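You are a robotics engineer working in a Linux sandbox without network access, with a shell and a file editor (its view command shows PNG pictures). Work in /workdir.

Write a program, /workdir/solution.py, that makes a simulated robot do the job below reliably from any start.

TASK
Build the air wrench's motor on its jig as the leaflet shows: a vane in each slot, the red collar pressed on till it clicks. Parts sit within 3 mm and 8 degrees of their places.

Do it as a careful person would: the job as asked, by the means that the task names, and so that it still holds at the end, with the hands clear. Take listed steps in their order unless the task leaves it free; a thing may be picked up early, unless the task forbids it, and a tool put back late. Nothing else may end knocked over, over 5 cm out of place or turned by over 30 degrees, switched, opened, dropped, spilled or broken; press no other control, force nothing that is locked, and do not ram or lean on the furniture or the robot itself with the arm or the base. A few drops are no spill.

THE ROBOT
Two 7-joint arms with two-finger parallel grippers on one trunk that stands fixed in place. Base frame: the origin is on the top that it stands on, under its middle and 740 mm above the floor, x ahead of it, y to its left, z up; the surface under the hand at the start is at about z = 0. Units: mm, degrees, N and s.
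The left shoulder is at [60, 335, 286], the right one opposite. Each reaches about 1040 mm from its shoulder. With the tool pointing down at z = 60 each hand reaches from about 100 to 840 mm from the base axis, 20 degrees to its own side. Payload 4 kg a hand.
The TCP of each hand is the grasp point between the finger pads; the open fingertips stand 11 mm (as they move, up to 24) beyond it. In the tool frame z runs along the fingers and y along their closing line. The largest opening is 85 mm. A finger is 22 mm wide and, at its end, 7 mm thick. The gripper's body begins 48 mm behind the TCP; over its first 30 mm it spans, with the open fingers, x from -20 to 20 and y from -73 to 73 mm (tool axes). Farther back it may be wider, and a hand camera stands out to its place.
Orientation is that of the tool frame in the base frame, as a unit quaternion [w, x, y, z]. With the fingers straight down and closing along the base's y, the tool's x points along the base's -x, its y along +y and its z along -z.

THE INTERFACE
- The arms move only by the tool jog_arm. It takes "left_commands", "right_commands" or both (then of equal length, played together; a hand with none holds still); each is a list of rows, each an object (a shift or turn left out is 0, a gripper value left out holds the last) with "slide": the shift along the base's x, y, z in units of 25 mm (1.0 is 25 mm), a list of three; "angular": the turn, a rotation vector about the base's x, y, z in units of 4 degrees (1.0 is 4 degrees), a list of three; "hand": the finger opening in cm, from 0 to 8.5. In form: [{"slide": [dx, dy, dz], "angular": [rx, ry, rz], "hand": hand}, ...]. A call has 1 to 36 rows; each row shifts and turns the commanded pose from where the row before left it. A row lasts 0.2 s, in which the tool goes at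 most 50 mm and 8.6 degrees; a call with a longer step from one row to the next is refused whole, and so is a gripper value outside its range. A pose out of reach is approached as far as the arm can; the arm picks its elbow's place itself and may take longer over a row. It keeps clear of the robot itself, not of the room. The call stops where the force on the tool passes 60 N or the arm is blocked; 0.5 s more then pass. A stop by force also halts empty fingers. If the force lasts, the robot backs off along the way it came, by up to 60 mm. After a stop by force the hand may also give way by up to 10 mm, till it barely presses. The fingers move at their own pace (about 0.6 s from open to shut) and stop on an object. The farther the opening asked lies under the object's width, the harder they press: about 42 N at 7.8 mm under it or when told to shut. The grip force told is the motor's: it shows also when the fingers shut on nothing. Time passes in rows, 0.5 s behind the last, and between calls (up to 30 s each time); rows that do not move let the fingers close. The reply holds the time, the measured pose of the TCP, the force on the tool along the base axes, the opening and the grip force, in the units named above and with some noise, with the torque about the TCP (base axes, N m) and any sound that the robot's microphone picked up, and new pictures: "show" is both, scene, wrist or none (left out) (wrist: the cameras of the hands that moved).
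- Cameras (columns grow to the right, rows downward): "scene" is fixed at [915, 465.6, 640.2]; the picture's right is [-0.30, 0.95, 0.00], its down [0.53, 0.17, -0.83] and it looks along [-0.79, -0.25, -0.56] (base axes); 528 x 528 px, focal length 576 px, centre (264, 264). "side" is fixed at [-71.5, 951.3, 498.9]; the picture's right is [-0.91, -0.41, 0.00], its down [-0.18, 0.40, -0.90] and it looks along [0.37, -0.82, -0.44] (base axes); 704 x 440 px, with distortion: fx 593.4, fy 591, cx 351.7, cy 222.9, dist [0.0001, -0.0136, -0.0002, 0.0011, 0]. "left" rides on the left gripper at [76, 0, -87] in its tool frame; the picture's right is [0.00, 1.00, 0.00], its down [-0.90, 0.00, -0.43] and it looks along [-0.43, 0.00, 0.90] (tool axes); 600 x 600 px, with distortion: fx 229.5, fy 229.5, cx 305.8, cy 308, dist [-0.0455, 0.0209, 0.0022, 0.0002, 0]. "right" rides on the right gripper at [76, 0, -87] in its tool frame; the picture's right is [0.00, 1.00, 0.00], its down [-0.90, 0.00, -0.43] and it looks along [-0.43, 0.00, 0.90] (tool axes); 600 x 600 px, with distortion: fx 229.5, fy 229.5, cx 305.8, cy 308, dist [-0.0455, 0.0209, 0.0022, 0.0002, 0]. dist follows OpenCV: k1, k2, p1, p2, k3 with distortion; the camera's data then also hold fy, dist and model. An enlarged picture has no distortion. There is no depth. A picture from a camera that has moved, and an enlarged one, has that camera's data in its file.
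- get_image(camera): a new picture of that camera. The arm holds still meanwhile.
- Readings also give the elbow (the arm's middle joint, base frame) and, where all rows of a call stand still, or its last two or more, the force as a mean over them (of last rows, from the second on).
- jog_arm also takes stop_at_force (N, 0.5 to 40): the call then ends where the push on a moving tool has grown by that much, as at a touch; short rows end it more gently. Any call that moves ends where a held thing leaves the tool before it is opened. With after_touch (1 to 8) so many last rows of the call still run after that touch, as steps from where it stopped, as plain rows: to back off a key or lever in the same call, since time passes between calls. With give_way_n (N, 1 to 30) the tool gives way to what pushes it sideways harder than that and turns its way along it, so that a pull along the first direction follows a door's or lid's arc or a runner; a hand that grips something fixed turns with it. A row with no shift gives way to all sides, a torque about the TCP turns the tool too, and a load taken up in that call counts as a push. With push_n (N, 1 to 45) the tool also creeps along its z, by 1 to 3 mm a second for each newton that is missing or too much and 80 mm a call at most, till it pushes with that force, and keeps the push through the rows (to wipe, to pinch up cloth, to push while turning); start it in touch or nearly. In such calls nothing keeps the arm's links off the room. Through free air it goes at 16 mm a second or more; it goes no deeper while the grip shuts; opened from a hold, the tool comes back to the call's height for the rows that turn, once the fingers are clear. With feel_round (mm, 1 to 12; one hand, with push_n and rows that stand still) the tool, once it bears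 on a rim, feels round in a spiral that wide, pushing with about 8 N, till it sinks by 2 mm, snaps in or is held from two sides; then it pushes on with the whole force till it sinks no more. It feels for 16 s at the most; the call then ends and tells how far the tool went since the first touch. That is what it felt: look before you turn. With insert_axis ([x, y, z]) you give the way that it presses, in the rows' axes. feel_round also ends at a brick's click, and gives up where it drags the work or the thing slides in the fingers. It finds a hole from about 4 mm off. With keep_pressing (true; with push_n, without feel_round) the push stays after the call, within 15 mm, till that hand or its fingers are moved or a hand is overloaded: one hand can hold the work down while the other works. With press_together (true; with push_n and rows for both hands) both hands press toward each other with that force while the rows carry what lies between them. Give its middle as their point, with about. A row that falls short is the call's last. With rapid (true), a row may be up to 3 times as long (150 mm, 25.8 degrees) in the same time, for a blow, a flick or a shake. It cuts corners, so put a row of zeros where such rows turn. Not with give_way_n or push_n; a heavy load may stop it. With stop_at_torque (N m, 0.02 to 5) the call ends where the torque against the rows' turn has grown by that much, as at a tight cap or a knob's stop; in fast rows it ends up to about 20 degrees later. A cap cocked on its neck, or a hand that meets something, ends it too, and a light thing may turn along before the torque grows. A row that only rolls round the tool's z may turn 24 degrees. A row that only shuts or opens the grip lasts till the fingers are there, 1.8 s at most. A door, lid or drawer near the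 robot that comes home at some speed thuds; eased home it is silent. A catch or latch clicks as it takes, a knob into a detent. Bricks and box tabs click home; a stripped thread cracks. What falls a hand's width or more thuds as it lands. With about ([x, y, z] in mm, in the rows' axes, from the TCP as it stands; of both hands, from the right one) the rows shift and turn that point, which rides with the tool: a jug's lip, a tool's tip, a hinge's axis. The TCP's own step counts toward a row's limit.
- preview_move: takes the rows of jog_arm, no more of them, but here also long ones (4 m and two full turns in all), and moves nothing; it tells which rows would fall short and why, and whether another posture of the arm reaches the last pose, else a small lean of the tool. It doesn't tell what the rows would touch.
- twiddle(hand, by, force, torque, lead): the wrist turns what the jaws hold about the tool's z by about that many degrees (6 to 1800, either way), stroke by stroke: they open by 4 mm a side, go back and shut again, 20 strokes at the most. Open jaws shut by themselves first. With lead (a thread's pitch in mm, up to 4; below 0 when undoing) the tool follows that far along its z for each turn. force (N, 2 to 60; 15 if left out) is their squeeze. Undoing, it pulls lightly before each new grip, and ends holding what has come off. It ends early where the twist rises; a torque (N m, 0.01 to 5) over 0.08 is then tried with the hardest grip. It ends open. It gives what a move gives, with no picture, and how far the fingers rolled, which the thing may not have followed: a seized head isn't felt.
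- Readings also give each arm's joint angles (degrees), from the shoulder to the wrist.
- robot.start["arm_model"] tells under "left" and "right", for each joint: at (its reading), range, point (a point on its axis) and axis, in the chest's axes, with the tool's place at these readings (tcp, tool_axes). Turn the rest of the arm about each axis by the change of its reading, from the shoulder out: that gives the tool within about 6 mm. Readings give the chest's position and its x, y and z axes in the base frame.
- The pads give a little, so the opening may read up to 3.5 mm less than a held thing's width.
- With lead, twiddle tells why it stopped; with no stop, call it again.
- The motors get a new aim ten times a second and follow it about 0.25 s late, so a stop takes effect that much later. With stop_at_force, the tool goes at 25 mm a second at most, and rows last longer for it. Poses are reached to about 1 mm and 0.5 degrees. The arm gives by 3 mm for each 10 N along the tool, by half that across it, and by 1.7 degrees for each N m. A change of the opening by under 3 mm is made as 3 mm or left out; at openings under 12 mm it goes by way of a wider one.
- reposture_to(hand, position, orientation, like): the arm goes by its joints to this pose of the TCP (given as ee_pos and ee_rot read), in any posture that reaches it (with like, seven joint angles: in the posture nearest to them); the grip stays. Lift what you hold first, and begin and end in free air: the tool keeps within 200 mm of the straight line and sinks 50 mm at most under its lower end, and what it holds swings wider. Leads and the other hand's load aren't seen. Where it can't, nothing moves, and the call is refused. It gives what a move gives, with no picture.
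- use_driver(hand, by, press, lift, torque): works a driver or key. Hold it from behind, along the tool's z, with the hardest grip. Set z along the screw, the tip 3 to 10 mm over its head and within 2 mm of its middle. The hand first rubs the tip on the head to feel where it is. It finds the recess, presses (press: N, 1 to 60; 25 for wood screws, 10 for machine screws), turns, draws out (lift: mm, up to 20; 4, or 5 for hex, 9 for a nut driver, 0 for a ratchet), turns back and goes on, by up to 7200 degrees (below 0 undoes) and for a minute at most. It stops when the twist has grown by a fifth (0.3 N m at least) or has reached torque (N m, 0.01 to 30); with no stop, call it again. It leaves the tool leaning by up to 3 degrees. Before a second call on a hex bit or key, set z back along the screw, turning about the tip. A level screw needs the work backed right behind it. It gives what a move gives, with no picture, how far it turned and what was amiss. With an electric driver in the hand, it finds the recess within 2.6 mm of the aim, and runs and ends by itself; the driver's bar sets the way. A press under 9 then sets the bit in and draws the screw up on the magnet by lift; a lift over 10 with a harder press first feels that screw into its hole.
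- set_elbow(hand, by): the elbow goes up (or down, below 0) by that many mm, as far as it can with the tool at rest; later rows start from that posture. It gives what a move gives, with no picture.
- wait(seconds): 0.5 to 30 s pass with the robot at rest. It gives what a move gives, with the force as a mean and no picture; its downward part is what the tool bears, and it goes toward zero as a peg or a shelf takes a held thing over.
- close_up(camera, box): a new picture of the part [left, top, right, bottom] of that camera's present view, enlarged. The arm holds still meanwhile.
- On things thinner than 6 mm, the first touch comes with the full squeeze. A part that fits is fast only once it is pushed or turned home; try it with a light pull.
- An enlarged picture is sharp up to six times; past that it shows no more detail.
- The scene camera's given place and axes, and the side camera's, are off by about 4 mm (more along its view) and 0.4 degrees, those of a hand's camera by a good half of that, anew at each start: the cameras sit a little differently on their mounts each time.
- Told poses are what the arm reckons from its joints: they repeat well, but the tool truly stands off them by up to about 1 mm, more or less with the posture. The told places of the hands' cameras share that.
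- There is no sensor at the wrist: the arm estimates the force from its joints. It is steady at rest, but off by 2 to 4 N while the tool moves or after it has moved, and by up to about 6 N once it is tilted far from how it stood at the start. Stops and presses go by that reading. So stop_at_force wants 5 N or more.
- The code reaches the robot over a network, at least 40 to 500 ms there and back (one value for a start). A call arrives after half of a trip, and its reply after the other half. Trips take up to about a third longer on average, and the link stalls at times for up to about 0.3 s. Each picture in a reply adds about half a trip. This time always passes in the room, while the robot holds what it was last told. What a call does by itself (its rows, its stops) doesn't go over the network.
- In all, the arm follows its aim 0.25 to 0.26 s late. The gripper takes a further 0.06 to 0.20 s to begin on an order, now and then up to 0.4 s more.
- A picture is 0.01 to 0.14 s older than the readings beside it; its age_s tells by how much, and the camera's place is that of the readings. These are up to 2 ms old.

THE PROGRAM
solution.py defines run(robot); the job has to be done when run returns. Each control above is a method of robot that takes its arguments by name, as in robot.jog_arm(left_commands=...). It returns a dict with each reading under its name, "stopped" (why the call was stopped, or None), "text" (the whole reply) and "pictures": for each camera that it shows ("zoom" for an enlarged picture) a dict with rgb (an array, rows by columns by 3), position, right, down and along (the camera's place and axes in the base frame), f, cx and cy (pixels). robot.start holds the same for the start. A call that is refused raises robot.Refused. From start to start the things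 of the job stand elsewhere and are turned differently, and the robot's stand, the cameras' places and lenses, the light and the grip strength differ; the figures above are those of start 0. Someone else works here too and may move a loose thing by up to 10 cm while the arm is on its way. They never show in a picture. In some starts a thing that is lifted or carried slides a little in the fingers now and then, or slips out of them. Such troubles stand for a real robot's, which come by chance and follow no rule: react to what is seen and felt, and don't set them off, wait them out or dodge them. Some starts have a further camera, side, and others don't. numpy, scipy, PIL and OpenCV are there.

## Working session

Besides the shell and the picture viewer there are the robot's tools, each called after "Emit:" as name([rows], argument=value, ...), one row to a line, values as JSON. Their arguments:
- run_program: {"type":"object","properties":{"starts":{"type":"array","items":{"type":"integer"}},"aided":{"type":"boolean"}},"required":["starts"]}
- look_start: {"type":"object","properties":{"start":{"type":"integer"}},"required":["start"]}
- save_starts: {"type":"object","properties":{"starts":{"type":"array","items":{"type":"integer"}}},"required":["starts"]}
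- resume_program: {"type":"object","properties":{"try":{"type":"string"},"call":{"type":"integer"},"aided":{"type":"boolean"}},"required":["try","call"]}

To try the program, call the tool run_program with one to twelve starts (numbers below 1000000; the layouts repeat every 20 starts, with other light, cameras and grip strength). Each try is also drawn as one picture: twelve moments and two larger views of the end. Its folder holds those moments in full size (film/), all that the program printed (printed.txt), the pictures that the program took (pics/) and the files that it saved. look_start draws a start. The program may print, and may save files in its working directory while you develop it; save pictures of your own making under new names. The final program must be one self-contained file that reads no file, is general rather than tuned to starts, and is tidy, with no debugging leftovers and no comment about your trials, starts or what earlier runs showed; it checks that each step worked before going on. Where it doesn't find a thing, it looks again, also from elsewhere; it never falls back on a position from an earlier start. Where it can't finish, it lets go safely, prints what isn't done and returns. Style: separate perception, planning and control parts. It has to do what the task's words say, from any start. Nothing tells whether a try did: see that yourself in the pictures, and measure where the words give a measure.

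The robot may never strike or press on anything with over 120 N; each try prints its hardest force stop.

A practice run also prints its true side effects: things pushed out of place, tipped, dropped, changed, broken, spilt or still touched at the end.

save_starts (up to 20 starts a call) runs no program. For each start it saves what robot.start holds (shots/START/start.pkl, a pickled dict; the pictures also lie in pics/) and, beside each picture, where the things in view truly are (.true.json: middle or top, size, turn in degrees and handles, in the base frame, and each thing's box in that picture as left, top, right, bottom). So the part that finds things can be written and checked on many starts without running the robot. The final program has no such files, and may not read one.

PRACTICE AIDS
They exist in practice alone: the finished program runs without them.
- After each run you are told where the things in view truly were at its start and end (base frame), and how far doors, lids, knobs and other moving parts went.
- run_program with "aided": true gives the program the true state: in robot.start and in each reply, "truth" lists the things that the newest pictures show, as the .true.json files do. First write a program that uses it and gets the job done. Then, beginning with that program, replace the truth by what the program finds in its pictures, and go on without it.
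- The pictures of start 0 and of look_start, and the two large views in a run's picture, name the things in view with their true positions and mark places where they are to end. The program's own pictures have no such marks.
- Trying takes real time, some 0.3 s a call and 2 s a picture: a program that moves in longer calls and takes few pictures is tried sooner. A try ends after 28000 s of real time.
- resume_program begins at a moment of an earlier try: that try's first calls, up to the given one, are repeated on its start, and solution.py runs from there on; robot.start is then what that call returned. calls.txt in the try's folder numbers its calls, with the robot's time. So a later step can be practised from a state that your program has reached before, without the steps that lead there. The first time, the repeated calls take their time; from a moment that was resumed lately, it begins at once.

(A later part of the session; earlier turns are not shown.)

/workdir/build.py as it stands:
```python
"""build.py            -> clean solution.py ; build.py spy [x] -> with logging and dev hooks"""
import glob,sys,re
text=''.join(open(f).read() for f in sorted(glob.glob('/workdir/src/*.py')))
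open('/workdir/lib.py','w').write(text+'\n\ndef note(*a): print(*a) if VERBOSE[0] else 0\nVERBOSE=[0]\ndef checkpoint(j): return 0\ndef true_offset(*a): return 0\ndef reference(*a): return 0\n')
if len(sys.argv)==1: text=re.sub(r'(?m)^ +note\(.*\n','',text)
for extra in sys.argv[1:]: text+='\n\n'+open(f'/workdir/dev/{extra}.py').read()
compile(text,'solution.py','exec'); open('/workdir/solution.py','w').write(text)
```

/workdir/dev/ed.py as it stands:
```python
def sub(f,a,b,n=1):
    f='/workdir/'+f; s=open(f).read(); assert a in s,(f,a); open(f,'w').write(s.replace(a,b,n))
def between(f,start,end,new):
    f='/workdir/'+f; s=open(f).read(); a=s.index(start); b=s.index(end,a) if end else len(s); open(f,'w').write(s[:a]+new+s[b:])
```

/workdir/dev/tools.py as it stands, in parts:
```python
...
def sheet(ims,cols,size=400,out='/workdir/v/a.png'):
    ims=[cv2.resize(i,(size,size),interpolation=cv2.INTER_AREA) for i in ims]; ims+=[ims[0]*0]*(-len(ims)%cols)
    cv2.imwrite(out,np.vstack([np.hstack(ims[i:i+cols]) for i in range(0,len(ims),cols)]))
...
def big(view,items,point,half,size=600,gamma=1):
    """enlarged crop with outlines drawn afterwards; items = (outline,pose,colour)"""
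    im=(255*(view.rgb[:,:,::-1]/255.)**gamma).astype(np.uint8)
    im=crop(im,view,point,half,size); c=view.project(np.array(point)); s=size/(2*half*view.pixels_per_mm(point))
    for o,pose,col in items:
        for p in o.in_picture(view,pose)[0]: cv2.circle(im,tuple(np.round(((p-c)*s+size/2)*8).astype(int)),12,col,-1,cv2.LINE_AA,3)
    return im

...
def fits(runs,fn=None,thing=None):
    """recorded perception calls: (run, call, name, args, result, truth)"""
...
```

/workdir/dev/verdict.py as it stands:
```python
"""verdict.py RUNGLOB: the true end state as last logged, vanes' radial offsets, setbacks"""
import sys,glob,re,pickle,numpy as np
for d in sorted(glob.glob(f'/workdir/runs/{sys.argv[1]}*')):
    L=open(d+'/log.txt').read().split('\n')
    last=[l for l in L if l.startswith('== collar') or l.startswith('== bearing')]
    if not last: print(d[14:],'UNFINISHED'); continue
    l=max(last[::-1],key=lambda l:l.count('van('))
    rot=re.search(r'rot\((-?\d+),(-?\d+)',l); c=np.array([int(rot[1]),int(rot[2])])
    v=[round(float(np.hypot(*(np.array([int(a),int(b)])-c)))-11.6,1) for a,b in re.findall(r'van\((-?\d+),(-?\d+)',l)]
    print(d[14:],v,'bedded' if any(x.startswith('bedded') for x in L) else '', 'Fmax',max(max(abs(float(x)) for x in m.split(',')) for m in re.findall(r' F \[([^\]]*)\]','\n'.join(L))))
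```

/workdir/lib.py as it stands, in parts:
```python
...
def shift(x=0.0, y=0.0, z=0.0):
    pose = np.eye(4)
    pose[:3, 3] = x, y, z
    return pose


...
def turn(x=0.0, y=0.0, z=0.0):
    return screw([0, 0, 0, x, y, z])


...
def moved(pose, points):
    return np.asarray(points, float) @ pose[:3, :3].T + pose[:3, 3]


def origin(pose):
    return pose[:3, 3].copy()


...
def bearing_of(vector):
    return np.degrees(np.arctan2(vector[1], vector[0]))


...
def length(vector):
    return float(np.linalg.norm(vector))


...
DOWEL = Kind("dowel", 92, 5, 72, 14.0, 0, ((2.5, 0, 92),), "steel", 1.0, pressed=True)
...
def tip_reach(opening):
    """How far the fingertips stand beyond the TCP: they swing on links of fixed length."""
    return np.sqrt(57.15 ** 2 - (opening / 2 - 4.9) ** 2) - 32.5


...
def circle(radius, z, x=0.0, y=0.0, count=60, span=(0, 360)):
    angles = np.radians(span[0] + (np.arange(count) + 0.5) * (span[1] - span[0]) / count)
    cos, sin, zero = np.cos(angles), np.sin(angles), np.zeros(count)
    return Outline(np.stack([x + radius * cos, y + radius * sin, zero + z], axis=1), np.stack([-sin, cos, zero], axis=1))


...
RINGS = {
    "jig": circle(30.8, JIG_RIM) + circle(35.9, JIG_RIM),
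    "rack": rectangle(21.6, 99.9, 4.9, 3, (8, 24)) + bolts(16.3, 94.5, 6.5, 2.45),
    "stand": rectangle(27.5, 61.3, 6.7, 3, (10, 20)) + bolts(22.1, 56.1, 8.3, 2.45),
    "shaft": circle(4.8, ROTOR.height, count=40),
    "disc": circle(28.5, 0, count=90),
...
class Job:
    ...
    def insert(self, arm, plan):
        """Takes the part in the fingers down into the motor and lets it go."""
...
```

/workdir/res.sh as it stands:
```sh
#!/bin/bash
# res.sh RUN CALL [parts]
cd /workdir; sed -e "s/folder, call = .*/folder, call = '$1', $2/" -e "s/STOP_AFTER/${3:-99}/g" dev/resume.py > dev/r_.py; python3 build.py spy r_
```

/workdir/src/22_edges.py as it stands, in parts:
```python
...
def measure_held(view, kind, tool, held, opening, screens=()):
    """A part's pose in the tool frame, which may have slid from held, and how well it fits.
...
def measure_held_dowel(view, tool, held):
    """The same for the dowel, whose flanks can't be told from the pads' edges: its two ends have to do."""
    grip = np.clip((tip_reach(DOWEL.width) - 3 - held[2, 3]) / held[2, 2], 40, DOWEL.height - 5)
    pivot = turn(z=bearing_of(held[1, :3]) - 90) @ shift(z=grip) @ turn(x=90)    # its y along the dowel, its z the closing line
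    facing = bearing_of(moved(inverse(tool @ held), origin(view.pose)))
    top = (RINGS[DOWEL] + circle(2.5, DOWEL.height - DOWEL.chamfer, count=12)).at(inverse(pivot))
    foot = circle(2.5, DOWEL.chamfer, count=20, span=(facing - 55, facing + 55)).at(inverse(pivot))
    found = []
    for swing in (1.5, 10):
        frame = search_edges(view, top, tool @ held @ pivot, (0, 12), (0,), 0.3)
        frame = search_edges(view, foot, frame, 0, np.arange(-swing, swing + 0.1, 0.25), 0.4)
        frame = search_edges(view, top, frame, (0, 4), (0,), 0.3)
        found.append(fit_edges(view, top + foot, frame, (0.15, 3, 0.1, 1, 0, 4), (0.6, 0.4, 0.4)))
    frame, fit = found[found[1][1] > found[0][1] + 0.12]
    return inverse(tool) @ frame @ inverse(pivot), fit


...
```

View /workdir/v/a.png

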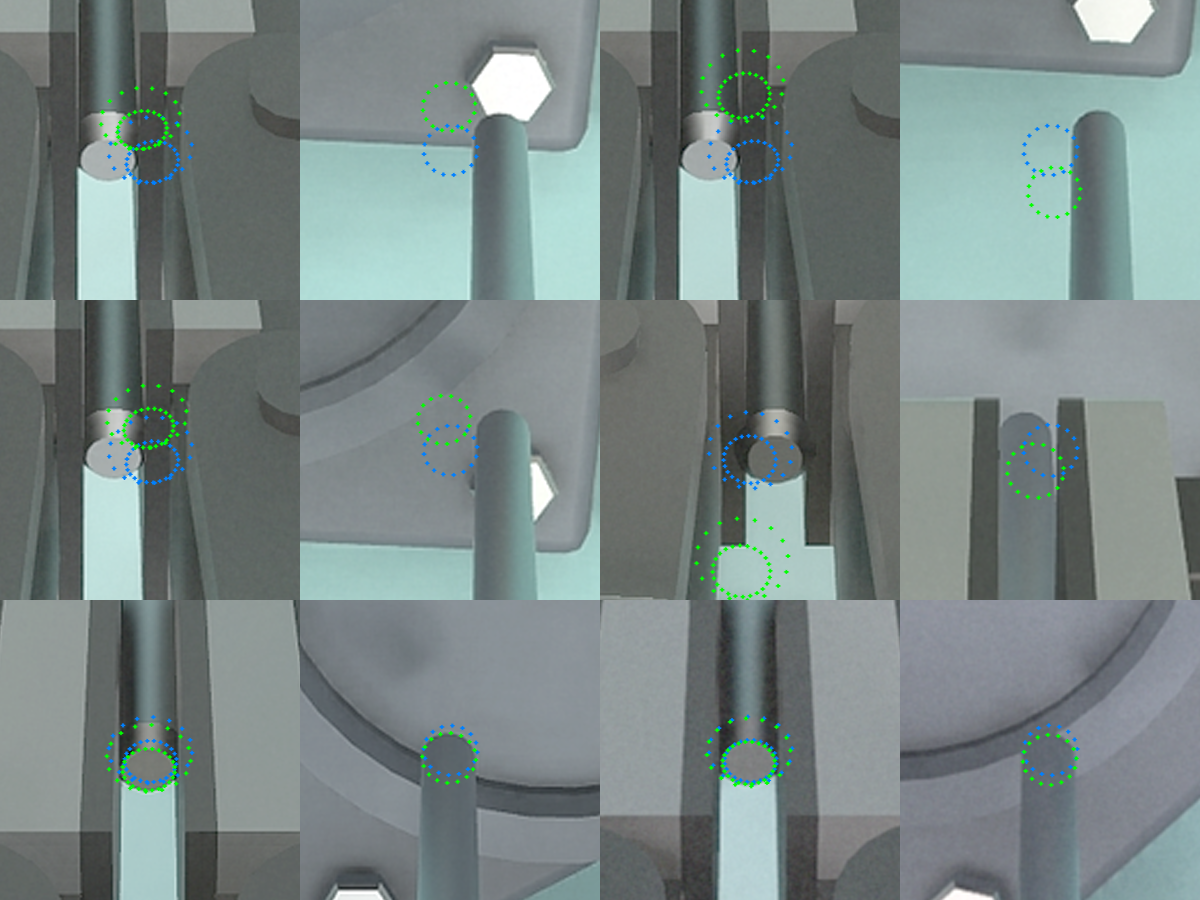

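```bash
cd /workdir && python3 - <<'E'
import sys; sys.path.insert(0,'dev')
from ed import *
sub('src/22_edges.py','''    grip = np.clip((tip_reach(DOWEL.width) - 3 - held[2, 3]) / held[2, 2], 40, DOWEL.height - 5)
    pivot = turn(z=bearing_of(held[1, :3]) - 90) @ shift(z=grip) @ turn(x=90)    # its y along the dowel, its z the closing line
''','''    held = shift(held[0, 3], 0, held[2, 3]) @ turn(y=bearing_of(held[[2, 0], 2]))    # the pads keep it in their plane
    grip = np.clip((tip_reach(DOWEL.width) - 3 - held[2, 3]) / held[2, 2], 40, DOWEL.height - 5)
    pivot = shift(z=grip) @ turn(x=90)    # its y along the dowel, its z the closing line
''')
E
./res.sh 071_start176 71 2; cat > /tmp/t.py <<'E'
import sys; sys.path.insert(0,'/workdir/dev')
from tools import *
for run in ('04[4-9]','05','06','07'):
  cnt=Counter()
  for k,(r,n,name,args,res,tr) in enumerate(fits(run,'measure_held','dowel')):
    cnt[r]+=1
    if cnt[r]>2: continue
    h,f=measure_held(*args)
    d=origin(h)-origin(res[0])
    if length(d)>0.3 or f<0.8: print(r,n,origin(h),d,round(f,2),round(res[1],2))
  print(run,len(cnt))
E
python3 /tmp/t.py
```

```text
044_start19 159 [-38.82   0.4   56.62] [-0.07  0.45 -0.05] 1.0 0.96
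044_start19 165 [-38.73  -0.04  55.98] [ 0.    0.51 -0.05] 0.99 0.96
048_start0 74 [ 1.72 -0.14 91.19] [ 0.01 -0.01 -0.01] 0.78 0.77
048_start7 128 [-43.38   0.23  47.78] [0.02 0.39 0.02] 0.96 0.96
049_start0 84 [ 3.79  0.64 93.52] [ 1.34  0.18 -3.3 ] 0.86 0.89
049_start2 84 [ 4.63  0.83 97.38] [6.36 0.98 1.31] 0.86 0.73
049_start2 94 [ 3.92  0.66 97.22] [6.39 0.64 1.47] 0.95 0.8
04[4-9] 10
05 18
063_start124 77 [-1.08 -0.02 96.51] [ 0.01  0.01 -0.03] 0.71 0.67
066_start140 74 [-0.82 -0.07 96.47] [-0.    0.01 -0.01] 0.71 0.66
06 19
073_start176 95 [-24.36   0.23  75.82] [-2.8  -0.96 10.24] 0.96 0.29
073_start176 100 [-24.25   0.21  75.74] [-4.43 -0.04  7.49] 0.96 0.59
074_start176 95 [-2.08 -0.01 80.  ] [-1.56  4.92 -3.75] 0.89 0.5
074_start176 100 [-1.88 -0.13 80.12] [ 6.27  4.28 -0.5 ] 0.91 0.42
07 14
```

Emit:
resume_program(try="071_start176", call=71, aided=true)

```text
start 176: the program ran to its end; ended at 283 s after 98 calls; force stops 0; side effects: none; picture: runs/075_start176/film.png
truly, at the start (base frame, mm): long dowel middle [315.0, 160.0, 54.0], turned -90.0 degrees; bronze end plate middle [29.0, -106.0, 8.0], turned -81.0 degrees; slotted rotor middle [244.0, 307.0, 40.0], turned 84.0 degrees; motor cylinder middle [217.0, 146.0, 24.0], turned 70.0 degrees; fibre vane middle [200.0, -110.0, 30.0], turned -90.0 degrees; fibre vane middle [200.0, -140.0, 30.0], turned -90.0 degrees; fibre vane middle [200.0, -170.0, 30.0], turned -90.0 degrees; fibre vane middle [200.0, -200.0, 30.0], turned -90.0 degrees; fibre vane middle [200.0, -230.0, 30.0], turned -90.0 degrees; fibre vane middle [200.0, -260.0, 30.0], turned -90.0 degrees; alloy end plate middle [111.0, 43.0, 6.0], turned 133.0 degrees; rotor bearing middle [135.0, -220.0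, 4.0], turned 144.0 degrees; snap collar middle [391.0, -255.0, 5.0], turned 24.0 degrees; leaflet middle [500.0, 42.0, 133.0], turned -96.0 degrees; tool oil tin middle [607.0, -550.0, 55.0], turned -76.0 degrees
truly, at the end (base frame, mm): long dowel middle [269.0, 10.0, 60.0], turned -87.0 degrees; bronze end plate middle [245.0, 10.0, 38.0], turned -90.0 degrees; slotted rotor middle [244.0, 307.0, 40.0], turned 84.0 degrees; motor cylinder middle [217.0, 146.0, 24.0], turned 70.0 degrees; fibre vane middle [200.0, -110.0, 30.0], turned -90.0 degrees; fibre vane middle [200.0, -140.0, 30.0], turned -90.0 degrees; fibre vane middle [200.0, -170.0, 30.0], turned -90.0 degrees; fibre vane middle [200.0, -200.0, 30.0], turned -90.0 degrees; fibre vane middle [200.0, -230.0, 30.0], turned -90.0 degrees; fibre vane middle [200.0, -260.0, 30.0], turned -90.0 degrees; alloy end plate middle [111.0, 43.0, 6.0], turned 133.0 degrees; rotor bearing middle [135.0, -220.0, 4.0], turned 144.0 degrees; snap collar middle [391.0, -255.0, 5.0], turned 24.0 degrees; leaflet middle [500.0, 42.0, 133.0], turned -96.0 degrees
```

```bash
cd /workdir && grep -v "^  #" runs/075_start176/log.txt | cut -c1-170 | head -14; grep "^hold" runs/049_start2/log.txt | head -3 | cut -c1-170;  grep "^hold" runs/049_start0/log.txt | head -3 | cut -c1-170; cat > /tmp/t.py <<'E'
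import sys; sys.path.insert(0,'/workdir/dev')
from tools import *
ims=[]
for run,cnt in (('049_start2',2),('049_start0',2)):
  for k,(r,n,name,args,res,tr) in enumerate(fits(run,'measure_held','dowel')):
    if k>=cnt: break
    view,kind,tool,held=args[:4]
    h,f=measure_held(*args); print(r,n,origin(held),len(view.takes))
    o=RINGS[DOWEL]+circle(2.5,91,count=16)+circle(2.5,1,count=16)
    items=[(o,tool@res[0],(255,128,0)),(o,tool@h,(0,255,0))]
    ims+= [big(view,items,moved(tool@held,[0,0,91]),9,300,0.5), big(view,items,moved(tool@held,[0,0,1]),14,300,0.7)]
sheet(ims,4,300)
E
python3 /tmp/t.py
```

```text
== dowel 0.0 @71 cpu 1 
planted (array([313.79, 158.67,   8.31]), np.float64(5.241148390967323), ([0.7, 0.9, -0.1], 5))
plan right 0.7 lean 0 5 width 5.0 19.0 goal [267.86  10.25  14.  ] 0
touch False at -2.66 advance 0.14
ref None
hold [-1.78 -0.07 77.51] moved [0.84 4.66 0.79] [-6.96 -2.79 85.27] fit 1.0 true ([0.3, -0.1, -0.5], 4) tilt 4.44
mark jig [-0.04 -0.16  0.  ] 0.01 fit 0.91
hold [-1.78 -0.04 76.98] moved [ 0.    0.04 -0.53] [-0.14 -0.15 -0.  ] fit 1.0 true ([-0.2, 0.3, -0.5], 0) tilt 0.23
hold [-1.93 -0.08 77.83] moved [-0.14 -0.04  0.84] [ 0.22 -0.27  0.01] fit 0.96 true ([-0.4, 0.1, -1.2], 1) tilt 0.24
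lowered [267.84  11.23  24.85] [267.82  10.09  14.  ]
touch 11.26
pressed -0.94 False
seat [-1.98 -0.77  0.  ] [0. 0. 0.] fit 0.95 colours 1.0
== bronze end plate 0.0 @122 cpu 18 dow(22,-0,60 y3 t1)
hold [-1.73 -0.15 96.07] moved [-1.3  -0.15 -0.31] [-0.   -1.06 -0.  ] fit 0.73 true ([-1.8, 0.5, 0.0], 3) tilt 0.83
hold [-2.47  0.03 95.75] moved [-0.74  0.17 -0.33] [-0.   -0.61 -0.  ] fit 0.8 true ([-1.5, 0.2, 0.7], 2) tilt 0.87
hold [ 3.41  0.12 96.59] moved [5.89 0.09 0.84] [0.   4.32 0.  ] fit 0.92 true ([-4.9, 0.4, -1.0], 2) tilt 3.89
hold [ 2.8   0.35 90.54] moved [ 2.89  0.35 -5.96] [-0.    2.23 -0.  ] fit 0.82 true ([-1.3, 0.0, 5.1], 0) tilt 2.51
hold [ 2.45  0.46 96.82] moved [-0.35  0.11  6.28] [ 0.   -0.49 -0.  ] fit 0.89 true ([-0.1, -0.4, -1.0], 1) tilt 0.46
hold [-8.32 -0.19 24.78] moved [ 0.09 -0.19 -1.32] [ 0.41  0.6  -0.29] fit 0.76 true ([0.9, 0.7, 0.1], 0) tilt 0.57
049_start2 84 [-0.44  0.   96.39] 1
049_start2 94 [-1.73 -0.15 96.07] 1
049_start0 73 [-0.09 -0.   96.5 ] 1
049_start0 84 [ 2.8   0.35 90.54] 1
```

View /workdir/v/a.png

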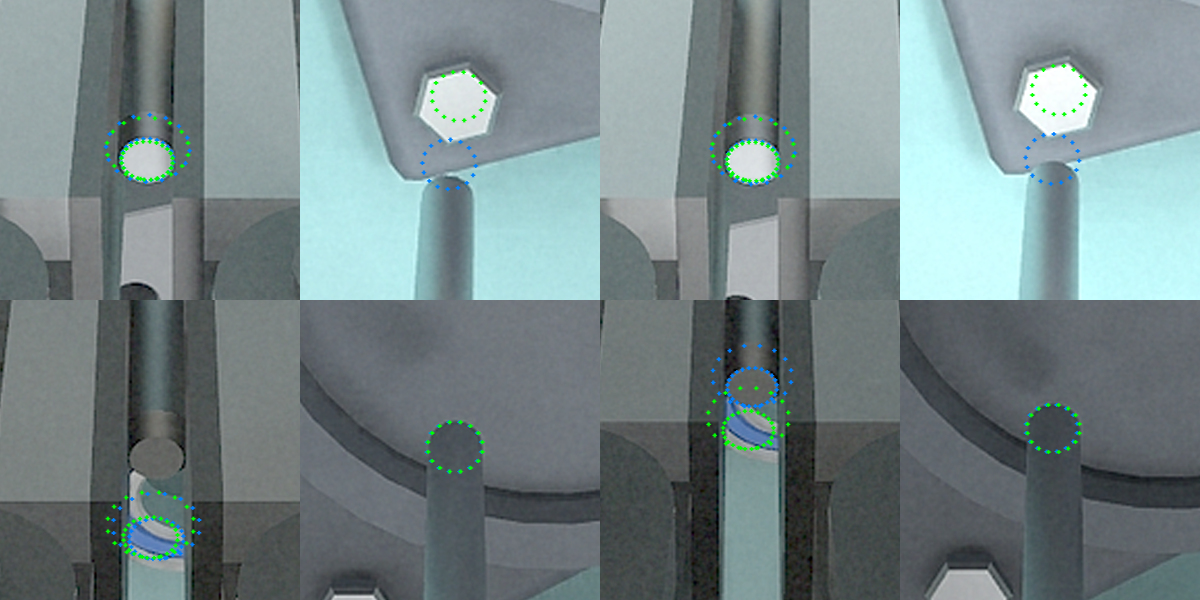

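```bash
cd /workdir && python3 build.py spy && du -sh runs && df -h /workdir | tail -1
```

```text
5.1G	runs
/dev/vda        252G  6.8G   75G   9% /
```

Emit:
run_program(starts=[160,161,162,164,165,166], aided=true)

```text
start 160: the program ran to its end; ended at 888 s after 498 calls; force stops 0; side effects: none; picture: runs/076_start160/film.png
truly, at the start (base frame, mm): long dowel middle [365.0, 410.0, 54.0], turned -90.0 degrees; bronze end plate middle [252.0, 486.0, 8.0], turned 124.0 degrees; slotted rotor middle [296.0, 549.0, 40.0], turned -134.0 degrees; motor cylinder middle [403.0, 177.0, 24.0], turned 111.0 degrees; fibre vane middle [250.0, 140.0, 30.0], turned -90.0 degrees; fibre vane middle [250.0, 110.0, 30.0], turned -90.0 degrees; fibre vane middle [250.0, 80.0, 30.0], turned -90.0 degrees; fibre vane middle [250.0, 50.0, 30.0], turned -90.0 degrees; fibre vane middle [250.0, 20.0, 30.0], turned -90.0 degrees; fibre vane middle [250.0, -10.0, 30.0], turned -90.0 degrees; alloy end plate middle [368.0, -44.0, 6.0], turned -114.0 degrees; rotor bearing middle [185.0, 331.0, 4.0], turned -110.0 degrees; snap collar middle [150.0, -83.0, 5.0], turned -5.0 degrees; leaflet middle [575.0, 249.0, 133.0], turned -84.0 degrees
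truly, at the end (base frame, mm): long dowel middle [318.0, 260.0, 60.0], turned -120.0 degrees; bronze end plate middle [295.0, 260.0, 38.0], turned -89.0 degrees; slotted rotor middle [295.0, 260.0, 73.0], turned 150.0 degrees; motor cylinder middle [296.0, 260.0, 66.0], turned -88.0 degrees; fibre vane middle [284.0, 266.0, 67.0], turned -30.0 degrees; fibre vane middle [285.0, 254.0, 67.0], turned 30.0 degrees; fibre vane middle [295.0, 272.0, 67.0], turned -92.0 degrees; fibre vane middle [295.0, 248.0, 67.0], turned -90.0 degrees; fibre vane middle [305.0, 266.0, 67.0], turned 29.0 degrees; fibre vane middle [305.0, 254.0, 67.0], turned -29.0 degrees; alloy end plate middle [295.0, 259.0, 95.0], turned -88.0 degrees; rotor bearing middle [295.0, 260.0, 97.0], turned -139.0 degrees; snap collar middle [295.0, 260.0, 106.0], turned -6.0 degrees
cylinder: it isn't where it was
alloy end plate: it slipped out of the fingers
The motor is built.

start 161: the program ran to its end; ended at 845 s after 545 calls; force stops 0; side effects: none; picture: runs/076_start161/film.png
truly, at the start (base frame, mm): long dowel middle [365.0, 310.0, 54.0], turned -90.0 degrees; bronze end plate middle [158.0, 142.0, 8.0], turned 23.0 degrees; slotted rotor middle [206.0, 450.0, 40.0], turned -36.0 degrees; motor cylinder middle [424.0, 164.0, 24.0], turned -157.0 degrees; fibre vane middle [250.0, 40.0, 30.0], turned -90.0 degrees; fibre vane middle [250.0, 10.0, 30.0], turned -90.0 degrees; fibre vane middle [250.0, -20.0, 30.0], turned -90.0 degrees; fibre vane middle [250.0, -50.0, 30.0], turned -90.0 degrees; fibre vane middle [250.0, -80.0, 30.0], turned -90.0 degrees; fibre vane middle [250.0, -110.0, 30.0], turned -90.0 degrees; alloy end plate middle [290.0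, -256.0, 6.0], turned 174.0 degrees; rotor bearing middle [369.0, -10.0, 4.0], turned 85.0 degrees; snap collar middle [97.0, -42.0, 5.0], turned 149.0 degrees; leaflet middle [591.0, 134.0, 133.0], turned -86.0 degrees
truly, at the end (base frame, mm): long dowel middle [318.0, 160.0, 60.0], turned -135.0 degrees; bronze end plate middle [295.0, 160.0, 38.0], turned -90.0 degrees; slotted rotor middle [295.0, 160.0, 73.0], turned -150.0 degrees; motor cylinder middle [296.0, 160.0, 66.0], turned -89.0 degrees; fibre vane middle [286.0, 166.0, 67.0], turned -29.0 degrees; fibre vane middle [285.0, 154.0, 67.0], turned 31.0 degrees; fibre vane middle [295.0, 171.0, 67.0], turned -90.0 degrees; fibre vane middle [295.0, 147.0, 67.0], turned -90.0 degrees; fibre vane middle [305.0, 166.0, 67.0], turned 29.0 degrees; fibre vane middle [305.0, 154.0, 67.0], turned -29.0 degrees; alloy end plate middle [295.0, 160.0, 95.0], turned -89.0 degrees; rotor bearing middle [295.0, 160.0, 97.0], turned 100.0 degrees; snap collar middle [295.0, 160.0, 106.0], turned -166.0 degrees
vane: it slipped out of the fingers
alloy end plate: it slipped out of the fingers
alloy end plate: it slipped out of the fingers
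The motor is built.

start 162: the program ran to its end; ended at 1255 s after 675 calls; force stops 0; side effects: none; picture: runs/076_start162/film.png
truly, at the start (base frame, mm): long dowel middle [365.0, 310.0, 54.0], turned -90.0 degrees; bronze end plate middle [131.0, -10.0, 8.0], turned 95.0 degrees; slotted rotor middle [162.0, 379.0, 40.0], turned -31.0 degrees; motor cylinder middle [424.0, 228.0, 24.0], turned -158.0 degrees; fibre vane middle [250.0, 40.0, 30.0], turned -90.0 degrees; fibre vane middle [250.0, 10.0, 30.0], turned -90.0 degrees; fibre vane middle [250.0, -20.0, 30.0], turned -90.0 degrees; fibre vane middle [250.0, -50.0, 30.0], turned -90.0 degrees; fibre vane middle [250.0, -80.0, 30.0], turned -90.0 degrees; fibre vane middle [250.0, -110.0, 30.0], turned -90.0 degrees; alloy end plate middle [402.0, 27.0, 6.0], turned -52.0 degrees; rotor bearing middle [444.0, -176.0, 4.0], turned 177.0 degrees; snap collar middle [310.0, -114.0, 5.0], turned 69.0 degrees; leaflet middle [582.0, 238.0, 133.0], turned -90.0 degrees
truly, at the end (base frame, mm): long dowel middle [318.0, 160.0, 60.0], turned -120.0 degrees; bronze end plate middle [295.0, 160.0, 38.0], turned -90.0 degrees; slotted rotor middle [295.0, 160.0, 73.0], turned 150.0 degrees; motor cylinder middle [295.0, 160.0, 66.0], turned -90.0 degrees; fibre vane middle [286.0, 166.0, 67.0], turned -30.0 degrees; fibre vane middle [285.0, 155.0, 67.0], turned 29.0 degrees; fibre vane middle [295.0, 173.0, 67.0], turned -90.0 degrees; fibre vane middle [295.0, 149.0, 67.0], turned -90.0 degrees; fibre vane middle [306.0, 166.0, 67.0], turned 28.0 degrees; fibre vane middle [306.0, 154.0, 67.0], turned -30.0 degrees; alloy end plate middle [295.0, 161.0, 95.0], turned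 -90.0 degrees; rotor bearing middle [295.0, 161.0, 97.0], turned -167.0 degrees; snap collar middle [295.0, 160.0, 106.0], turned 84.0 degrees
rotor: it isn't where it was
vane: it didn't go in
The motor is built.

start 164: the program ran to its end; ended at 735 s after 445 calls; force stops 0; side effects: none; picture: runs/076_start164/film.png
truly, at the start (base frame, mm): long dowel middle [265.0, 260.0, 54.0], turned -90.0 degrees; bronze end plate middle [139.0, 215.0, 8.0], turned -170.0 degrees; slotted rotor middle [322.0, 175.0, 40.0], turned 31.0 degrees; motor cylinder middle [89.0, 123.0, 24.0], turned 168.0 degrees; fibre vane middle [150.0, -10.0, 30.0], turned -90.0 degrees; fibre vane middle [150.0, -40.0, 30.0], turned -90.0 degrees; fibre vane middle [150.0, -70.0, 30.0], turned -90.0 degrees; fibre vane middle [150.0, -100.0, 30.0], turned -90.0 degrees; fibre vane middle [150.0, -130.0, 30.0], turned -90.0 degrees; fibre vane middle [150.0, -160.0, 30.0], turned -90.0 degrees; alloy end plate middle [253.0, 19.0, 6.0], turned -109.0 degrees; rotor bearing middle [243.0, -69.0, 4.0], turned 72.0 degrees; snap collar middle [261.0, -175.0, 5.0], turned -57.0 degrees; leaflet middle [500.0, 112.0, 133.0], turned -89.0 degrees; tool oil tin middle [557.0, -450.0, 55.0], turned -76.0 degrees
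truly, at the end (base frame, mm): long dowel middle [218.0, 110.0, 60.0], turned -90.0 degrees; bronze end plate middle [195.0, 110.0, 38.0], turned -90.0 degrees; slotted rotor middle [195.0, 110.0, 73.0], turned 29.0 degrees; motor cylinder middle [195.0, 110.0, 66.0], turned -91.0 degrees; fibre vane middle [185.0, 116.0, 67.0], turned -31.0 degrees; fibre vane middle [185.0, 105.0, 67.0], turned 28.0 degrees; fibre vane middle [195.0, 121.0, 67.0], turned -92.0 degrees; fibre vane middle [195.0, 97.0, 67.0], turned -92.0 degrees; fibre vane middle [205.0, 115.0, 67.0], turned 29.0 degrees; fibre vane middle [206.0, 103.0, 67.0], turned -31.0 degrees; alloy end plate middle [195.0, 110.0, 95.0], turned -92.0 degrees; rotor bearing middle [195.0, 110.0, 97.0], turned 72.0 degrees; snap collar middle [195.0, 110.0, 106.0], turned -43.0 degrees
The motor is built.

start 165: the program ran to its end; ended at 796 s after 475 calls; force stops 0; side effects: none; picture: runs/076_start165/film.png
truly, at the start (base frame, mm): long dowel middle [315.0, 160.0, 54.0], turned -90.0 degrees; bronze end plate middle [258.0, 357.0, 8.0], turned -172.0 degrees; slotted rotor middle [387.0, 203.0, 40.0], turned -40.0 degrees; motor cylinder middle [134.0, 230.0, 24.0], turned 166.0 degrees; fibre vane middle [200.0, -110.0, 30.0], turned -90.0 degrees; fibre vane middle [200.0, -140.0, 30.0], turned -90.0 degrees; fibre vane middle [200.0, -170.0, 30.0], turned -90.0 degrees; fibre vane middle [200.0, -200.0, 30.0], turned -90.0 degrees; fibre vane middle [200.0, -230.0, 30.0], turned -90.0 degrees; fibre vane middle [200.0, -260.0, 30.0], turned -90.0 degrees; alloy end plate middle [473.0, -241.0, 6.0], turned -54.0 degrees; rotor bearing middle [381.0, -131.0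, 4.0], turned -95.0 degrees; snap collar middle [274.0, -111.0, 5.0], turned 42.0 degrees; leaflet middle [532.0, 98.0, 133.0], turned -90.0 degrees
truly, at the end (base frame, mm): long dowel middle [269.0, 11.0, 60.0], turned -89.0 degrees; bronze end plate middle [245.0, 10.0, 38.0], turned -89.0 degrees; slotted rotor middle [245.0, 10.0, 73.0], turned -91.0 degrees; motor cylinder middle [246.0, 10.0, 66.0], turned -89.0 degrees; fibre vane middle [236.0, 16.0, 67.0], turned -33.0 degrees; fibre vane middle [236.0, 5.0, 67.0], turned -149.0 degrees; fibre vane middle [246.0, 22.0, 67.0], turned -91.0 degrees; fibre vane middle [245.0, -1.0, 67.0], turned -91.0 degrees; fibre vane middle [256.0, 16.0, 67.0], turned 30.0 degrees; fibre vane middle [255.0, 5.0, 67.0], turned -33.0 degrees; alloy end plate middle [246.0, 10.0, 95.0], turned -89.0 degrees; rotor bearing middle [245.0, 10.0, 97.0], turned -94.0 degrees; snap collar middle [245.0, 10.0, 106.0], turned 59.0 degrees
collar: it isn't where it was
The motor is built.

start 166: the program ran to its end; ended at 606 s after 446 calls; force stops 0; side effects: none; picture: runs/076_start166/film.png
truly, at the start (base frame, mm): long dowel middle [315.0, 160.0, 54.0], turned -90.0 degrees; bronze end plate middle [298.0, 100.0, 8.0], turned 49.0 degrees; slotted rotor middle [380.0, 134.0, 40.0], turned -39.0 degrees; motor cylinder middle [138.0, 108.0, 24.0], turned -171.0 degrees; fibre vane middle [200.0, -110.0, 30.0], turned -90.0 degrees; fibre vane middle [200.0, -140.0, 30.0], turned -90.0 degrees; fibre vane middle [200.0, -170.0, 30.0], turned -90.0 degrees; fibre vane middle [200.0, -200.0, 30.0], turned -90.0 degrees; fibre vane middle [200.0, -230.0, 30.0], turned -90.0 degrees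; fibre vane middle [200.0, -260.0, 30.0], turned -90.0 degrees; alloy end plate middle [261.0, -340.0, 6.0], turned -168.0 degrees; rotor bearing middle [338.0, -6.0, 4.0], turned 123.0 degrees; snap collar middle [394.0, -128.0, 5.0], turned -4.0 degrees; leaflet middle [522.0, 49.0, 133.0], turned -90.0 degrees; tool oil tin middle [607.0, -550.0, 55.0], turned -76.0 degrees; leaflet middle [833.0, -290.0, 133.0], turned 90.0 degrees
truly, at the end (base frame, mm): long dowel middle [268.0, 10.0, 60.0], turned -89.0 degrees; bronze end plate middle [245.0, 10.0, 38.0], turned -91.0 degrees; slotted rotor middle [245.0, 11.0, 73.0], turned -30.0 degrees; motor cylinder middle [245.0, 10.0, 66.0], turned -92.0 degrees; fibre vane middle [235.0, 16.0, 67.0], turned -33.0 degrees; fibre vane middle [234.0, 4.0, 67.0], turned -151.0 degrees; fibre vane middle [245.0, 22.0, 67.0], turned -90.0 degrees; fibre vane middle [245.0, -1.0, 67.0], turned -92.0 degrees; fibre vane middle [256.0, 17.0, 67.0], turned 31.0 degrees; fibre vane middle [255.0, 4.0, 67.0], turned -32.0 degrees; alloy end plate middle [245.0, 11.0, 95.0], turned -92.0 degrees; rotor bearing middle [245.0, 11.0, 97.0], turned 108.0 degrees; snap collar middle [245.0, 11.0, 106.0], turned -4.0 degrees
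The motor is built.
```

```bash
cd /workdir && python3 dev/verdict.py '076*' && cat src/10_head.py src/40_arm.py
```

```text
076_start160 [0.9, 0.1, 0.4, 0.4, 0.1, 0.1]  Fmax 34.7
076_start161 [-0.8, 0.1, -0.6, 1.4, 0.1, 0.1]  Fmax 29.0
076_start162 [-1.3, 0.1, 0.4, 0.4, 0.5, 1.4]  Fmax 32.7
076_start164 [0.1, -0.4, -0.6, 1.4, -0.4, 1.4]  Fmax 38.9
076_start165 [-1.3, -0.8, -0.6, 0.4, 0.5, 0.1]  Fmax 39.5
076_start166 [-0.4, 1.4, -0.6, 0.4, 0.9, 0.6]  Fmax 30.3
"""Builds the air wrench's motor on its jig, in the order of the leaflet.

The file has four parts: geometry (what the things are like), perception (where they
are), planning (how to take and carry them) and control (the moves and the job itself).
Units are mm, degrees and N. A pose is a 4 x 4 matrix.
"""
import re
from collections import Counter
from contextlib import contextmanager
from dataclasses import dataclass, replace
from functools import cached_property, lru_cache
from itertools import combinations, product

import cv2
import numpy as np
from scipy.optimize import least_squares
from scipy.spatial.transform import Rotation


# ======================================================================================
# Geometry
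# ======================================================================================

def shift(x=0.0, y=0.0, z=0.0):
    pose = np.eye(4)
    pose[:3, 3] = x, y, z
    return pose


def screw(motion):
    """The pose for a shift and a rotation vector, six numbers in all."""
    pose = shift(*motion[:3])
    pose[:3, :3] = cv2.Rodrigues(np.radians(np.asarray(motion[3:], float)))[0]
    return pose


def turn(x=0.0, y=0.0, z=0.0):
    return screw([0, 0, 0, x, y, z])


def upright(position, yaw=0.0):
    return shift(*position) @ turn(z=yaw)


def inverse(pose):
    result = np.eye(4)
    result[:3, :3] = pose[:3, :3].T
    result[:3, 3] = -pose[:3, :3].T @ pose[:3, 3]
    return result


def moved(pose, points):
    return np.asarray(points, float) @ pose[:3, :3].T + pose[:3, 3]


def origin(pose):
    return pose[:3, 3].copy()


def rotation_vector(pose):
    return Rotation.from_matrix(pose[:3, :3]).as_rotvec(degrees=True)


def bearing_of(vector):
    return np.degrees(np.arctan2(vector[1], vector[0]))


def heading(pose):
    """The turn about the vertical, told by the pose's y axis."""
    return bearing_of(pose[:3, 1]) - 90.0


def tilt_of(pose):
    return np.degrees(np.arccos(np.clip(pose[2, 2], -1, 1)))


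def direction(angle):
    return np.array([np.cos(np.radians(angle)), np.sin(np.radians(angle)), 0.0])


def wrapped(angle, period=360.0):
    return (angle + period / 2) % period - period / 2


def length(vector):
    return float(np.linalg.norm(vector))


def apart(first, second):
    """The distance between two poses' origins."""
    return length(first[:3, 3] - second[:3, 3])


def angle_between(first, second):
    return length(rotation_vector(first @ inverse(second)))


# A part's origin is the middle of its underside, z is its axis and x points to its dowel
# hole, along a slot (rotor) or along its width (vane). The jig's origin is on the bench.
JIG_FLOOR = 30.0
JIG_RIM = 33.6
PIN_OFFSET = 23.0       # from the motor's axis to the dowel
BORE_OFFSET = -3.5      # from the motor's axis to that of the cylinder's bore
ROTOR_SHOULDER = 55.7   # the top of the slotted body, above the rotor's lower end
ROTOR_STUB = 12.0
SHAFT_RADIUS = 6.0
SEAL_RADIUS = 10.0      # the middle of the bearing's blue ring
VANE_RADIUS = 11.6      # from the motor's axis to a vane's middle
SLOT_ANGLES = (150, -150, 90, -90, 30, -30)    # from the dowel, in the order in which they are filled
POCKET_FLOOR = 8.0      # where the vanes stand in their rack and the dowel in its stand
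RACK_TOP = 20.0
RACK_POCKETS = (-75, -45, -15, 15, 45, 75)
STAND_TOP = 22.0
STAND_POCKET = -35.0


@dataclass(frozen=True)
class Kind:
    name: str
    height: float
    width: float     # between the fingers
    tips: float      # height of the fingertips on the part when it is held
    seat: float      # height of its underside in the built motor
    period: float    # the turn about its axis after which it looks the same; 0 if round
    bulk: tuple      # cylinders that contain it: radius, bottom, top
    colour: str
    chamfer: float = 0.5
    pressed: bool = False      # whether it is a push fit
    reversible: bool = True    # whether it is the same either way up

    @property
    def top(self):
        """The height of its top in the built motor."""
        return self.seat + self.height

    @property
    def flat(self):
        return self.height < 20

    def middle(self, pose):
        return moved(pose, [0, 0, self.height / 2])

    def turned_over(self, pose):
        return pose @ shift(z=self.height) @ turn(x=180)


DOWEL = Kind("dowel", 92, 5, 72, 14.0, 0, ((2.5, 0, 92),), "steel", 1.0, pressed=True)
BRONZE = Kind("bronze end plate", 15, 58, 5.2, 30.0, 360, ((29, 0, 12), (16, 0, 15)), "bronze", reversible=False)
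ROTOR = Kind("rotor", 80, 12, 61, 33.0, 60, ((6, 0, 80), (16.5, ROTOR_STUB, ROTOR_SHOULDER)), "steel", 1.0, reversible=False)
CYLINDER = Kind("cylinder", 47, 58, 25, 42.0, 360, ((29, 0, 47),), "dull", reversible=False)
VANE = Kind("vane", 43, 3, 36, 45.0, 180, ((4.75, 0, 43),), "orange")
ALLOY = Kind("alloy end plate", 12, 58, 2.8, 89.0, 360, ((29, 0, 12),), "steel", reversible=False)
BEARING = Kind("bearing", 8, 28, 1.7, 93.0, 0, ((14, 0, 8),), "steel", pressed=True)
COLLAR = Kind("collar", 9, 22, 2.0, 101.0, 0, ((11, 0, 9),), "red", pressed=True)


# ======================================================================================
# Control: one arm and its camera
# ======================================================================================

class Setback(Exception):
    """A step went wrong in a way that another try may mend."""


class Arm:
    MOST_ROWS = 36
    TOUCH = 7.0    # the growth in force that counts as a touch
    AXIAL_GIVE, SIDE_GIVE, OUTWARD_GIVE = 0.3, 0.15, 0.1    # mm for each N

    def __init__(self, robot, side):
        self.robot, self.side = robot, side
        start = robot.start
        second_joint = np.array(start["arm_model"][side]["point"][1])
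        self.reach = Reach(start["chest position"] + second_joint @ np.array(start["chest axes"]))
        self._read(start)
        self.aim, self._readings = self.pose, 1    # the commanded pose, from which rows count
        self.load, self.held = None, None          # the part in the fingers, and its pose in the tool frame
        self.load_width = 0.0
        self.parked = self.clicked = False
        self.camera = Camera(self)

    def _read(self, reply):
        w, x, y, z = reply[f"{self.side}_ee_rot"]
        self.pose = shift(*reply[f"{self.side}_ee_pos"])
        self.pose[:3, :3] = Rotation.from_quat([x, y, z, w]).as_matrix()
        self.opening = float(reply[f"{self.side}_gripper_width"])
        self.force = np.array(reply[f"{self.side}_wrist_force"], float)
        self.joints, self.elbow = reply[f"{self.side}_joint angles"], reply[f"{self.side}_elbow"]

    @property
    def roll(self):
        """The tool's turn against the arm, on the side of 0 on which the last joint stands."""
        by_joint = 180 + self.joints[6] * (1 if self.side == "right" else -1)
        return by_joint + wrapped(self.reach.roll(self.pose) - by_joint)

    def shape(self):
        """The hand with its load, in the tool frame."""
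        hand = hand_shape(float(np.clip(round(self.opening), 0, 85)))
        return hand if self.load is None else hand + part_shape(self.load.kind).at(self.held)

    def _rows(self, poses):
        return [{"slide": ((origin(pose) - origin(before)) / 25).tolist(),
                 "angular": (rotation_vector(pose @ inverse(before)) / 4).tolist()}
                for before, pose in zip([self.aim] + poses, poses)]

    def can_follow(self, poses, excused=0.0):
        """Whether the arm reaches all the poses, but for the excused share at their beginning."""
        every = -(-len(poses) // (self.MOST_ROWS - 1))
        rows = self._rows(poses[::-every][::-1])
        short = re.search(r"fall short\D*([\d, ]*)", self.robot.preview_move(**{f"{self.side}_commands": rows})["text"])
        return short is None or max(map(int, re.findall(r"\d+", short[1])), default=np.inf) <= excused * len(rows)

    def jog(self, poses, opening=None, **options):
        """Takes the tool through the poses, a row for each, till it is stopped. Gives the last reply."""
        poses = [row for before, pose in zip([self.aim] + poses, poses) for row in straight(before, pose, 45)]
        for first in range(0, len(poses), self.MOST_ROWS):
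            chunk = poses[first:first + self.MOST_ROWS]
            rows = self._rows(chunk)
            if opening is not None:
                rows[0]["hand"] = min(opening, 85.0) / 10
            reply = self.robot.jog_arm(**{f"{self.side}_commands": rows}, **options)
            self._read(reply)
            self.clicked |= any(sound in reply["text"] for sound in ("click", "snap"))
            self.aim, self._readings = (self.pose, 1) if reply["stopped"] else (chunk[-1], self._readings)
            if self.load is not None and not self.grips(self.load_width):
                raise Setback("it slipped out of the fingers")
            if reply["stopped"]:
                break
        return reply

    def is_at(self, pose):
        return apart(self.pose, pose) < 2.5 and angle_between(self.pose, pose) < 2.0

    def follow(self, poses, opening=None):
        """Takes the tool through poses in free air."""
        goal = poses[-1]
        stopped = self.jog(poses, opening)["stopped"]
        if not self.is_at(goal):
            self.aim, self._readings = self.pose, 1
            if not stopped and apart(self.pose, goal) < 25:
                stopped = self.jog(straight(self.aim, goal, 4))["stopped"]
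        if stopped or not self.is_at(goal):
            self.aim = self.pose
            raise Setback(f"the {self.side} arm didn't get through: {stopped or 'out of reach'}")
        # The commanded pose isn't told; each reading scatters about it.
        self._readings = min(self._readings + 1, 6)
        self.aim = blend(self.aim, self.pose, 1 / self._readings)

    def glide(self, goal, step=12.0):
        """A straight move through free air that ends slowly, for the arm is exact only when slow."""
        near = blend(goal, self.aim, min(1.0, 3.0 / max(apart(goal, self.aim), 1e-6)))
        self.follow(straight(self.aim, near, step) + straight(near, goal, 1.0))

    def feel_along(self, poses, force=TOUCH):
        """A slow move that ends at a touch. Tells whether it got to the end untouched."""
        return not self.jog(poses, stop_at_force=force)["stopped"] and self.is_at(poses[-1])

    def rise(self, height):
        """Goes straight up, slowly at first, till the hand and its load are above this height."""
        by = height - self.shape().at(self.aim).bottom
        if by > 0:
            first = raised(self.aim, min(by, 12))
            self.follow(straight(self.aim, first, 4) + (straight(first, raised(self.aim, by), 12) if by > 12 else []))

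    def raise_elbow(self):
        """The elbow sinks to one side as the tool turns; this brings it back up."""
        lack = self.reach.elbow_height(self.pose) - self.elbow[2]
        if lack > 20:
            self._read(self.robot.set_elbow(hand=self.side, by=float(lack - 4)))

    def unwind(self):
        """Goes back to the plain posture; the tool strays meanwhile and needs room."""
        x, y, z, w = Rotation.from_matrix(self.aim[:3, :3]).as_quat().tolist()
        try:
            self._read(self.robot.reposture_to(hand=self.side, position=origin(self.aim).tolist(), orientation=[w, x, y, z],
                                               like=[float(angle) for angle in self.reach.joints(self.aim)]))
        except self.robot.Refused:
            return
        self.aim, self._readings = self.pose, 1

    def grip(self, opening):
        self.jog([self.aim], opening)

    def grips(self, width):
        """Whether the fingers stand as far apart as they would on a thing of this width."""
        return abs(self.opening - width + 0.4) < min(2.5, width / 2)

    def twiddle(self, by):
        """Turns what stands between the fingers about the vertical, and lets it go. Gives how far it went."""
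        reply = self.robot.twiddle(hand=self.side, by=-float(by))
        self._read(reply)
        self.aim, self._readings = self.pose, 1
        return -float(reply["fingers rolled"])

    def feel_round(self):
        """From a touch, lets the load find its way down in a small spiral."""
        self.jog([self.aim] * 2, push_n=10.0, feel_round=3.0, insert_axis=[0, 0, -1])
        self.aim, self._readings = raised(self.pose, -10 * self.AXIAL_GIVE), 0

    def press(self, force, lowest, home):
        """From a touch, pushes straight down with up to this force. Gives the height that the TCP reached.

        It ends early at a click, at the lowest height, or when the tool stands still at or below home.
        Under load the arm gives upward and outward from its shoulder; the aim makes up for both.
        """
        start, rest, outward = origin(self.pose), self.force, direction(self.reach.azimuth(self.pose))
        heights = [np.inf, np.inf, start[2]]
        for _ in range(30):
            load, bottomed = self.force - rest, heights[-1] < home and heights[-3] - heights[-1] < 0.4
            if self.clicked or bottomed or load[2] > force - 2 or heights[-1] < lowest:
                break
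            more = min(force - load[2], 8.0)
            stray = (origin(self.pose) - start - self.SIDE_GIVE * load) * [1, 1, 0]
            step = -more * (self.OUTWARD_GIVE * outward + [0, 0, self.AXIAL_GIVE]) - 0.5 * stray
            stopped = self.jog(straight(self.aim, shift(*step) @ self.aim, 1.2))["stopped"]
            heights.append(self.pose[2, 3])
            if stopped:
                break
        self.jog(straight(self.aim, shift(*(start + [0, 0, 1] - origin(self.aim))) @ self.aim, 2.5))
        return min(heights)


class Camera:
    """The camera on an arm's hand."""
    SHARPEST = 6.0    # the greatest enlargement that shows more

    def __init__(self, arm):
        self.arm, self.correction = arm, np.eye(4)
        self.jig = None    # the jig's pose as this arm reckons it; the two arms differ a little
        self.latest = self._wide(arm.robot.start)
        self.mount = inverse(arm.pose) @ self.latest.told

    def _wide(self, reply):
        view = View(reply["pictures"][self.arm.side], self.correction)
        view.hide(gripper_shape(round(self.arm.opening)).at(self.arm.pose).outlines)
        return view

    def wide(self):
        self.latest = self._wide(self.arm.robot.get_image(camera=self.arm.side))
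        return self.latest

    def close(self, point, size):
        """An enlarged picture that shows about size mm around the point."""
        pose, lens = self.arm.pose @ self.mount @ self.correction, self.latest
        side = min(lens.rgb.shape[:2])
        depth = max((point - origin(pose)) @ pose[:3, 2], 20.0)
        span = int(np.clip(size * lens.focal[0] / depth, side / self.SHARPEST, side))
        left, top = np.clip(lens.project(point, pose) - span / 2, 0, side - span).astype(int).tolist()
        reply = self.arm.robot.close_up(camera=self.arm.side, box=[left, top, left + span, top + span])
        return View(reply["pictures"]["zoom"], self.correction, lens.mat)


class Crew:
    """The two arms at the bench: one works while the other is parked."""

    def __init__(self, robot):
        self.arms = {side: Arm(robot, side) for side in ("left", "right")}
        self.reaches = {side: arm.reach for side, arm in self.arms.items()}
        self.bench = Bench([reach.shoulder for reach in self.reaches.values()])
        self.busy = None

    def holder(self):
        return next((arm for arm in self.arms.values() if arm.load is not None), None)

    def obstacles(self, arm, load=None):
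        others = [other.shape().at(other.pose) for other in self.arms.values() if other is not arm]
        return self.bench.things(without=load or arm.load) + others

    def _route(self, arm, goal):
        return route(arm.reach, arm.aim, arm.roll, goal, arm.shape(), self.obstacles(arm), arm.load is not None)

    def travel(self, arm, goal, opening=None):
        """Takes the tool to the goal, above all that stands on the bench."""
        way = self._route(arm, goal)
        if way is not None and (abs(arm.joints[2]) > 75 or not arm.can_follow(way[0] + way[1])):
            self._unwind(arm)
            way = self._route(arm, goal)
            way = way if way is not None and arm.can_follow(way[0] + way[1]) else None
        if way is None:
            raise Setback(f"the {arm.side} arm has no way there")
        arm.follow(way[0], opening)
        arm.raise_elbow()
        if way[1]:
            arm.follow(way[1])

    def could_carry(self, arm, part, plan):
        """Whether the arm, from just above the part, can lift it and has a way on; with a fallen one, in its present posture."""
        pick, goal = plan.grasp.tool, raised(plan.place, 20)
        body = hand_shape(plan.grasp.width) + part_shape(part.kind).at(plan.grasp.held)
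        way = route(arm.reach, pick, arm.roll, goal, body, self.obstacles(arm, part), False)
        lift = straight(arm.aim, raised(pick, TRAVEL_HEIGHT + 5), 35)
        return way is not None and arm.can_follow([pick] + way[0] + way[1] if part.fallen else lift)

    def _unwind(self, arm):
        """Sorts the arm's joints out, high up and where its upper arm stands nearly upright."""
        azimuths = np.arange(-45, 100, 20) * np.sign(arm.reach.shoulder[1])
        for azimuth in sorted(azimuths, key=lambda each: abs(each - arm.reach.azimuth(arm.aim))):
            tool = arm.reach.tool_at(azimuth, 340, 290, np.clip(arm.roll, 45, 315))
            if arm.shape().at(tool).gaps(self.obstacles(arm), far=60).min() < 60:
                continue
            way = self._route(arm, tool)
            if way is not None and arm.can_follow(way[0] + way[1], excused=0.5):    # a joint may start at its end
                arm.follow(way[0] + way[1])
                arm.raise_elbow()
                arm.unwind()
                return

    def park(self, arm):
        """Swings the arm out to its own side, as far as there is room; by a low way, if there is one."""
        azimuths = np.array([85, 60, 35, 10, -15, -35]) * np.sign(arm.reach.shoulder[1])
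        for ceiling, azimuth, (out, height) in product((400, np.inf), azimuths, ((360, 220), (290, 200), (230, 200))):
            tool = arm.reach.tool_at(azimuth, out, height, np.clip(arm.roll, 100, 260))
            way = self._route(arm, tool) if arm.shape().at(tool).gaps(self.obstacles(arm)).min() >= 20 else None
            if way is not None and max(pose[2, 3] for pose in way[0]) < ceiling:
                self.travel(arm, tool)
                if abs(arm.joints[2]) > 12:
                    arm.unwind()
                arm.parked = True
                return
        raise Setback(f"there is no room to park the {arm.side} arm")

    def use(self, side):
        """The arm of this side, with the other one out of its way."""
        for other in self.arms.values():
            if other.side != side and not other.parked:
                self.park(other)
        arm, self.busy = self.arms[side], side
        arm.parked = False
        if arm.camera.jig is not None:
            self.bench.fixtures["jig"] = arm.camera.jig
        return arm
```

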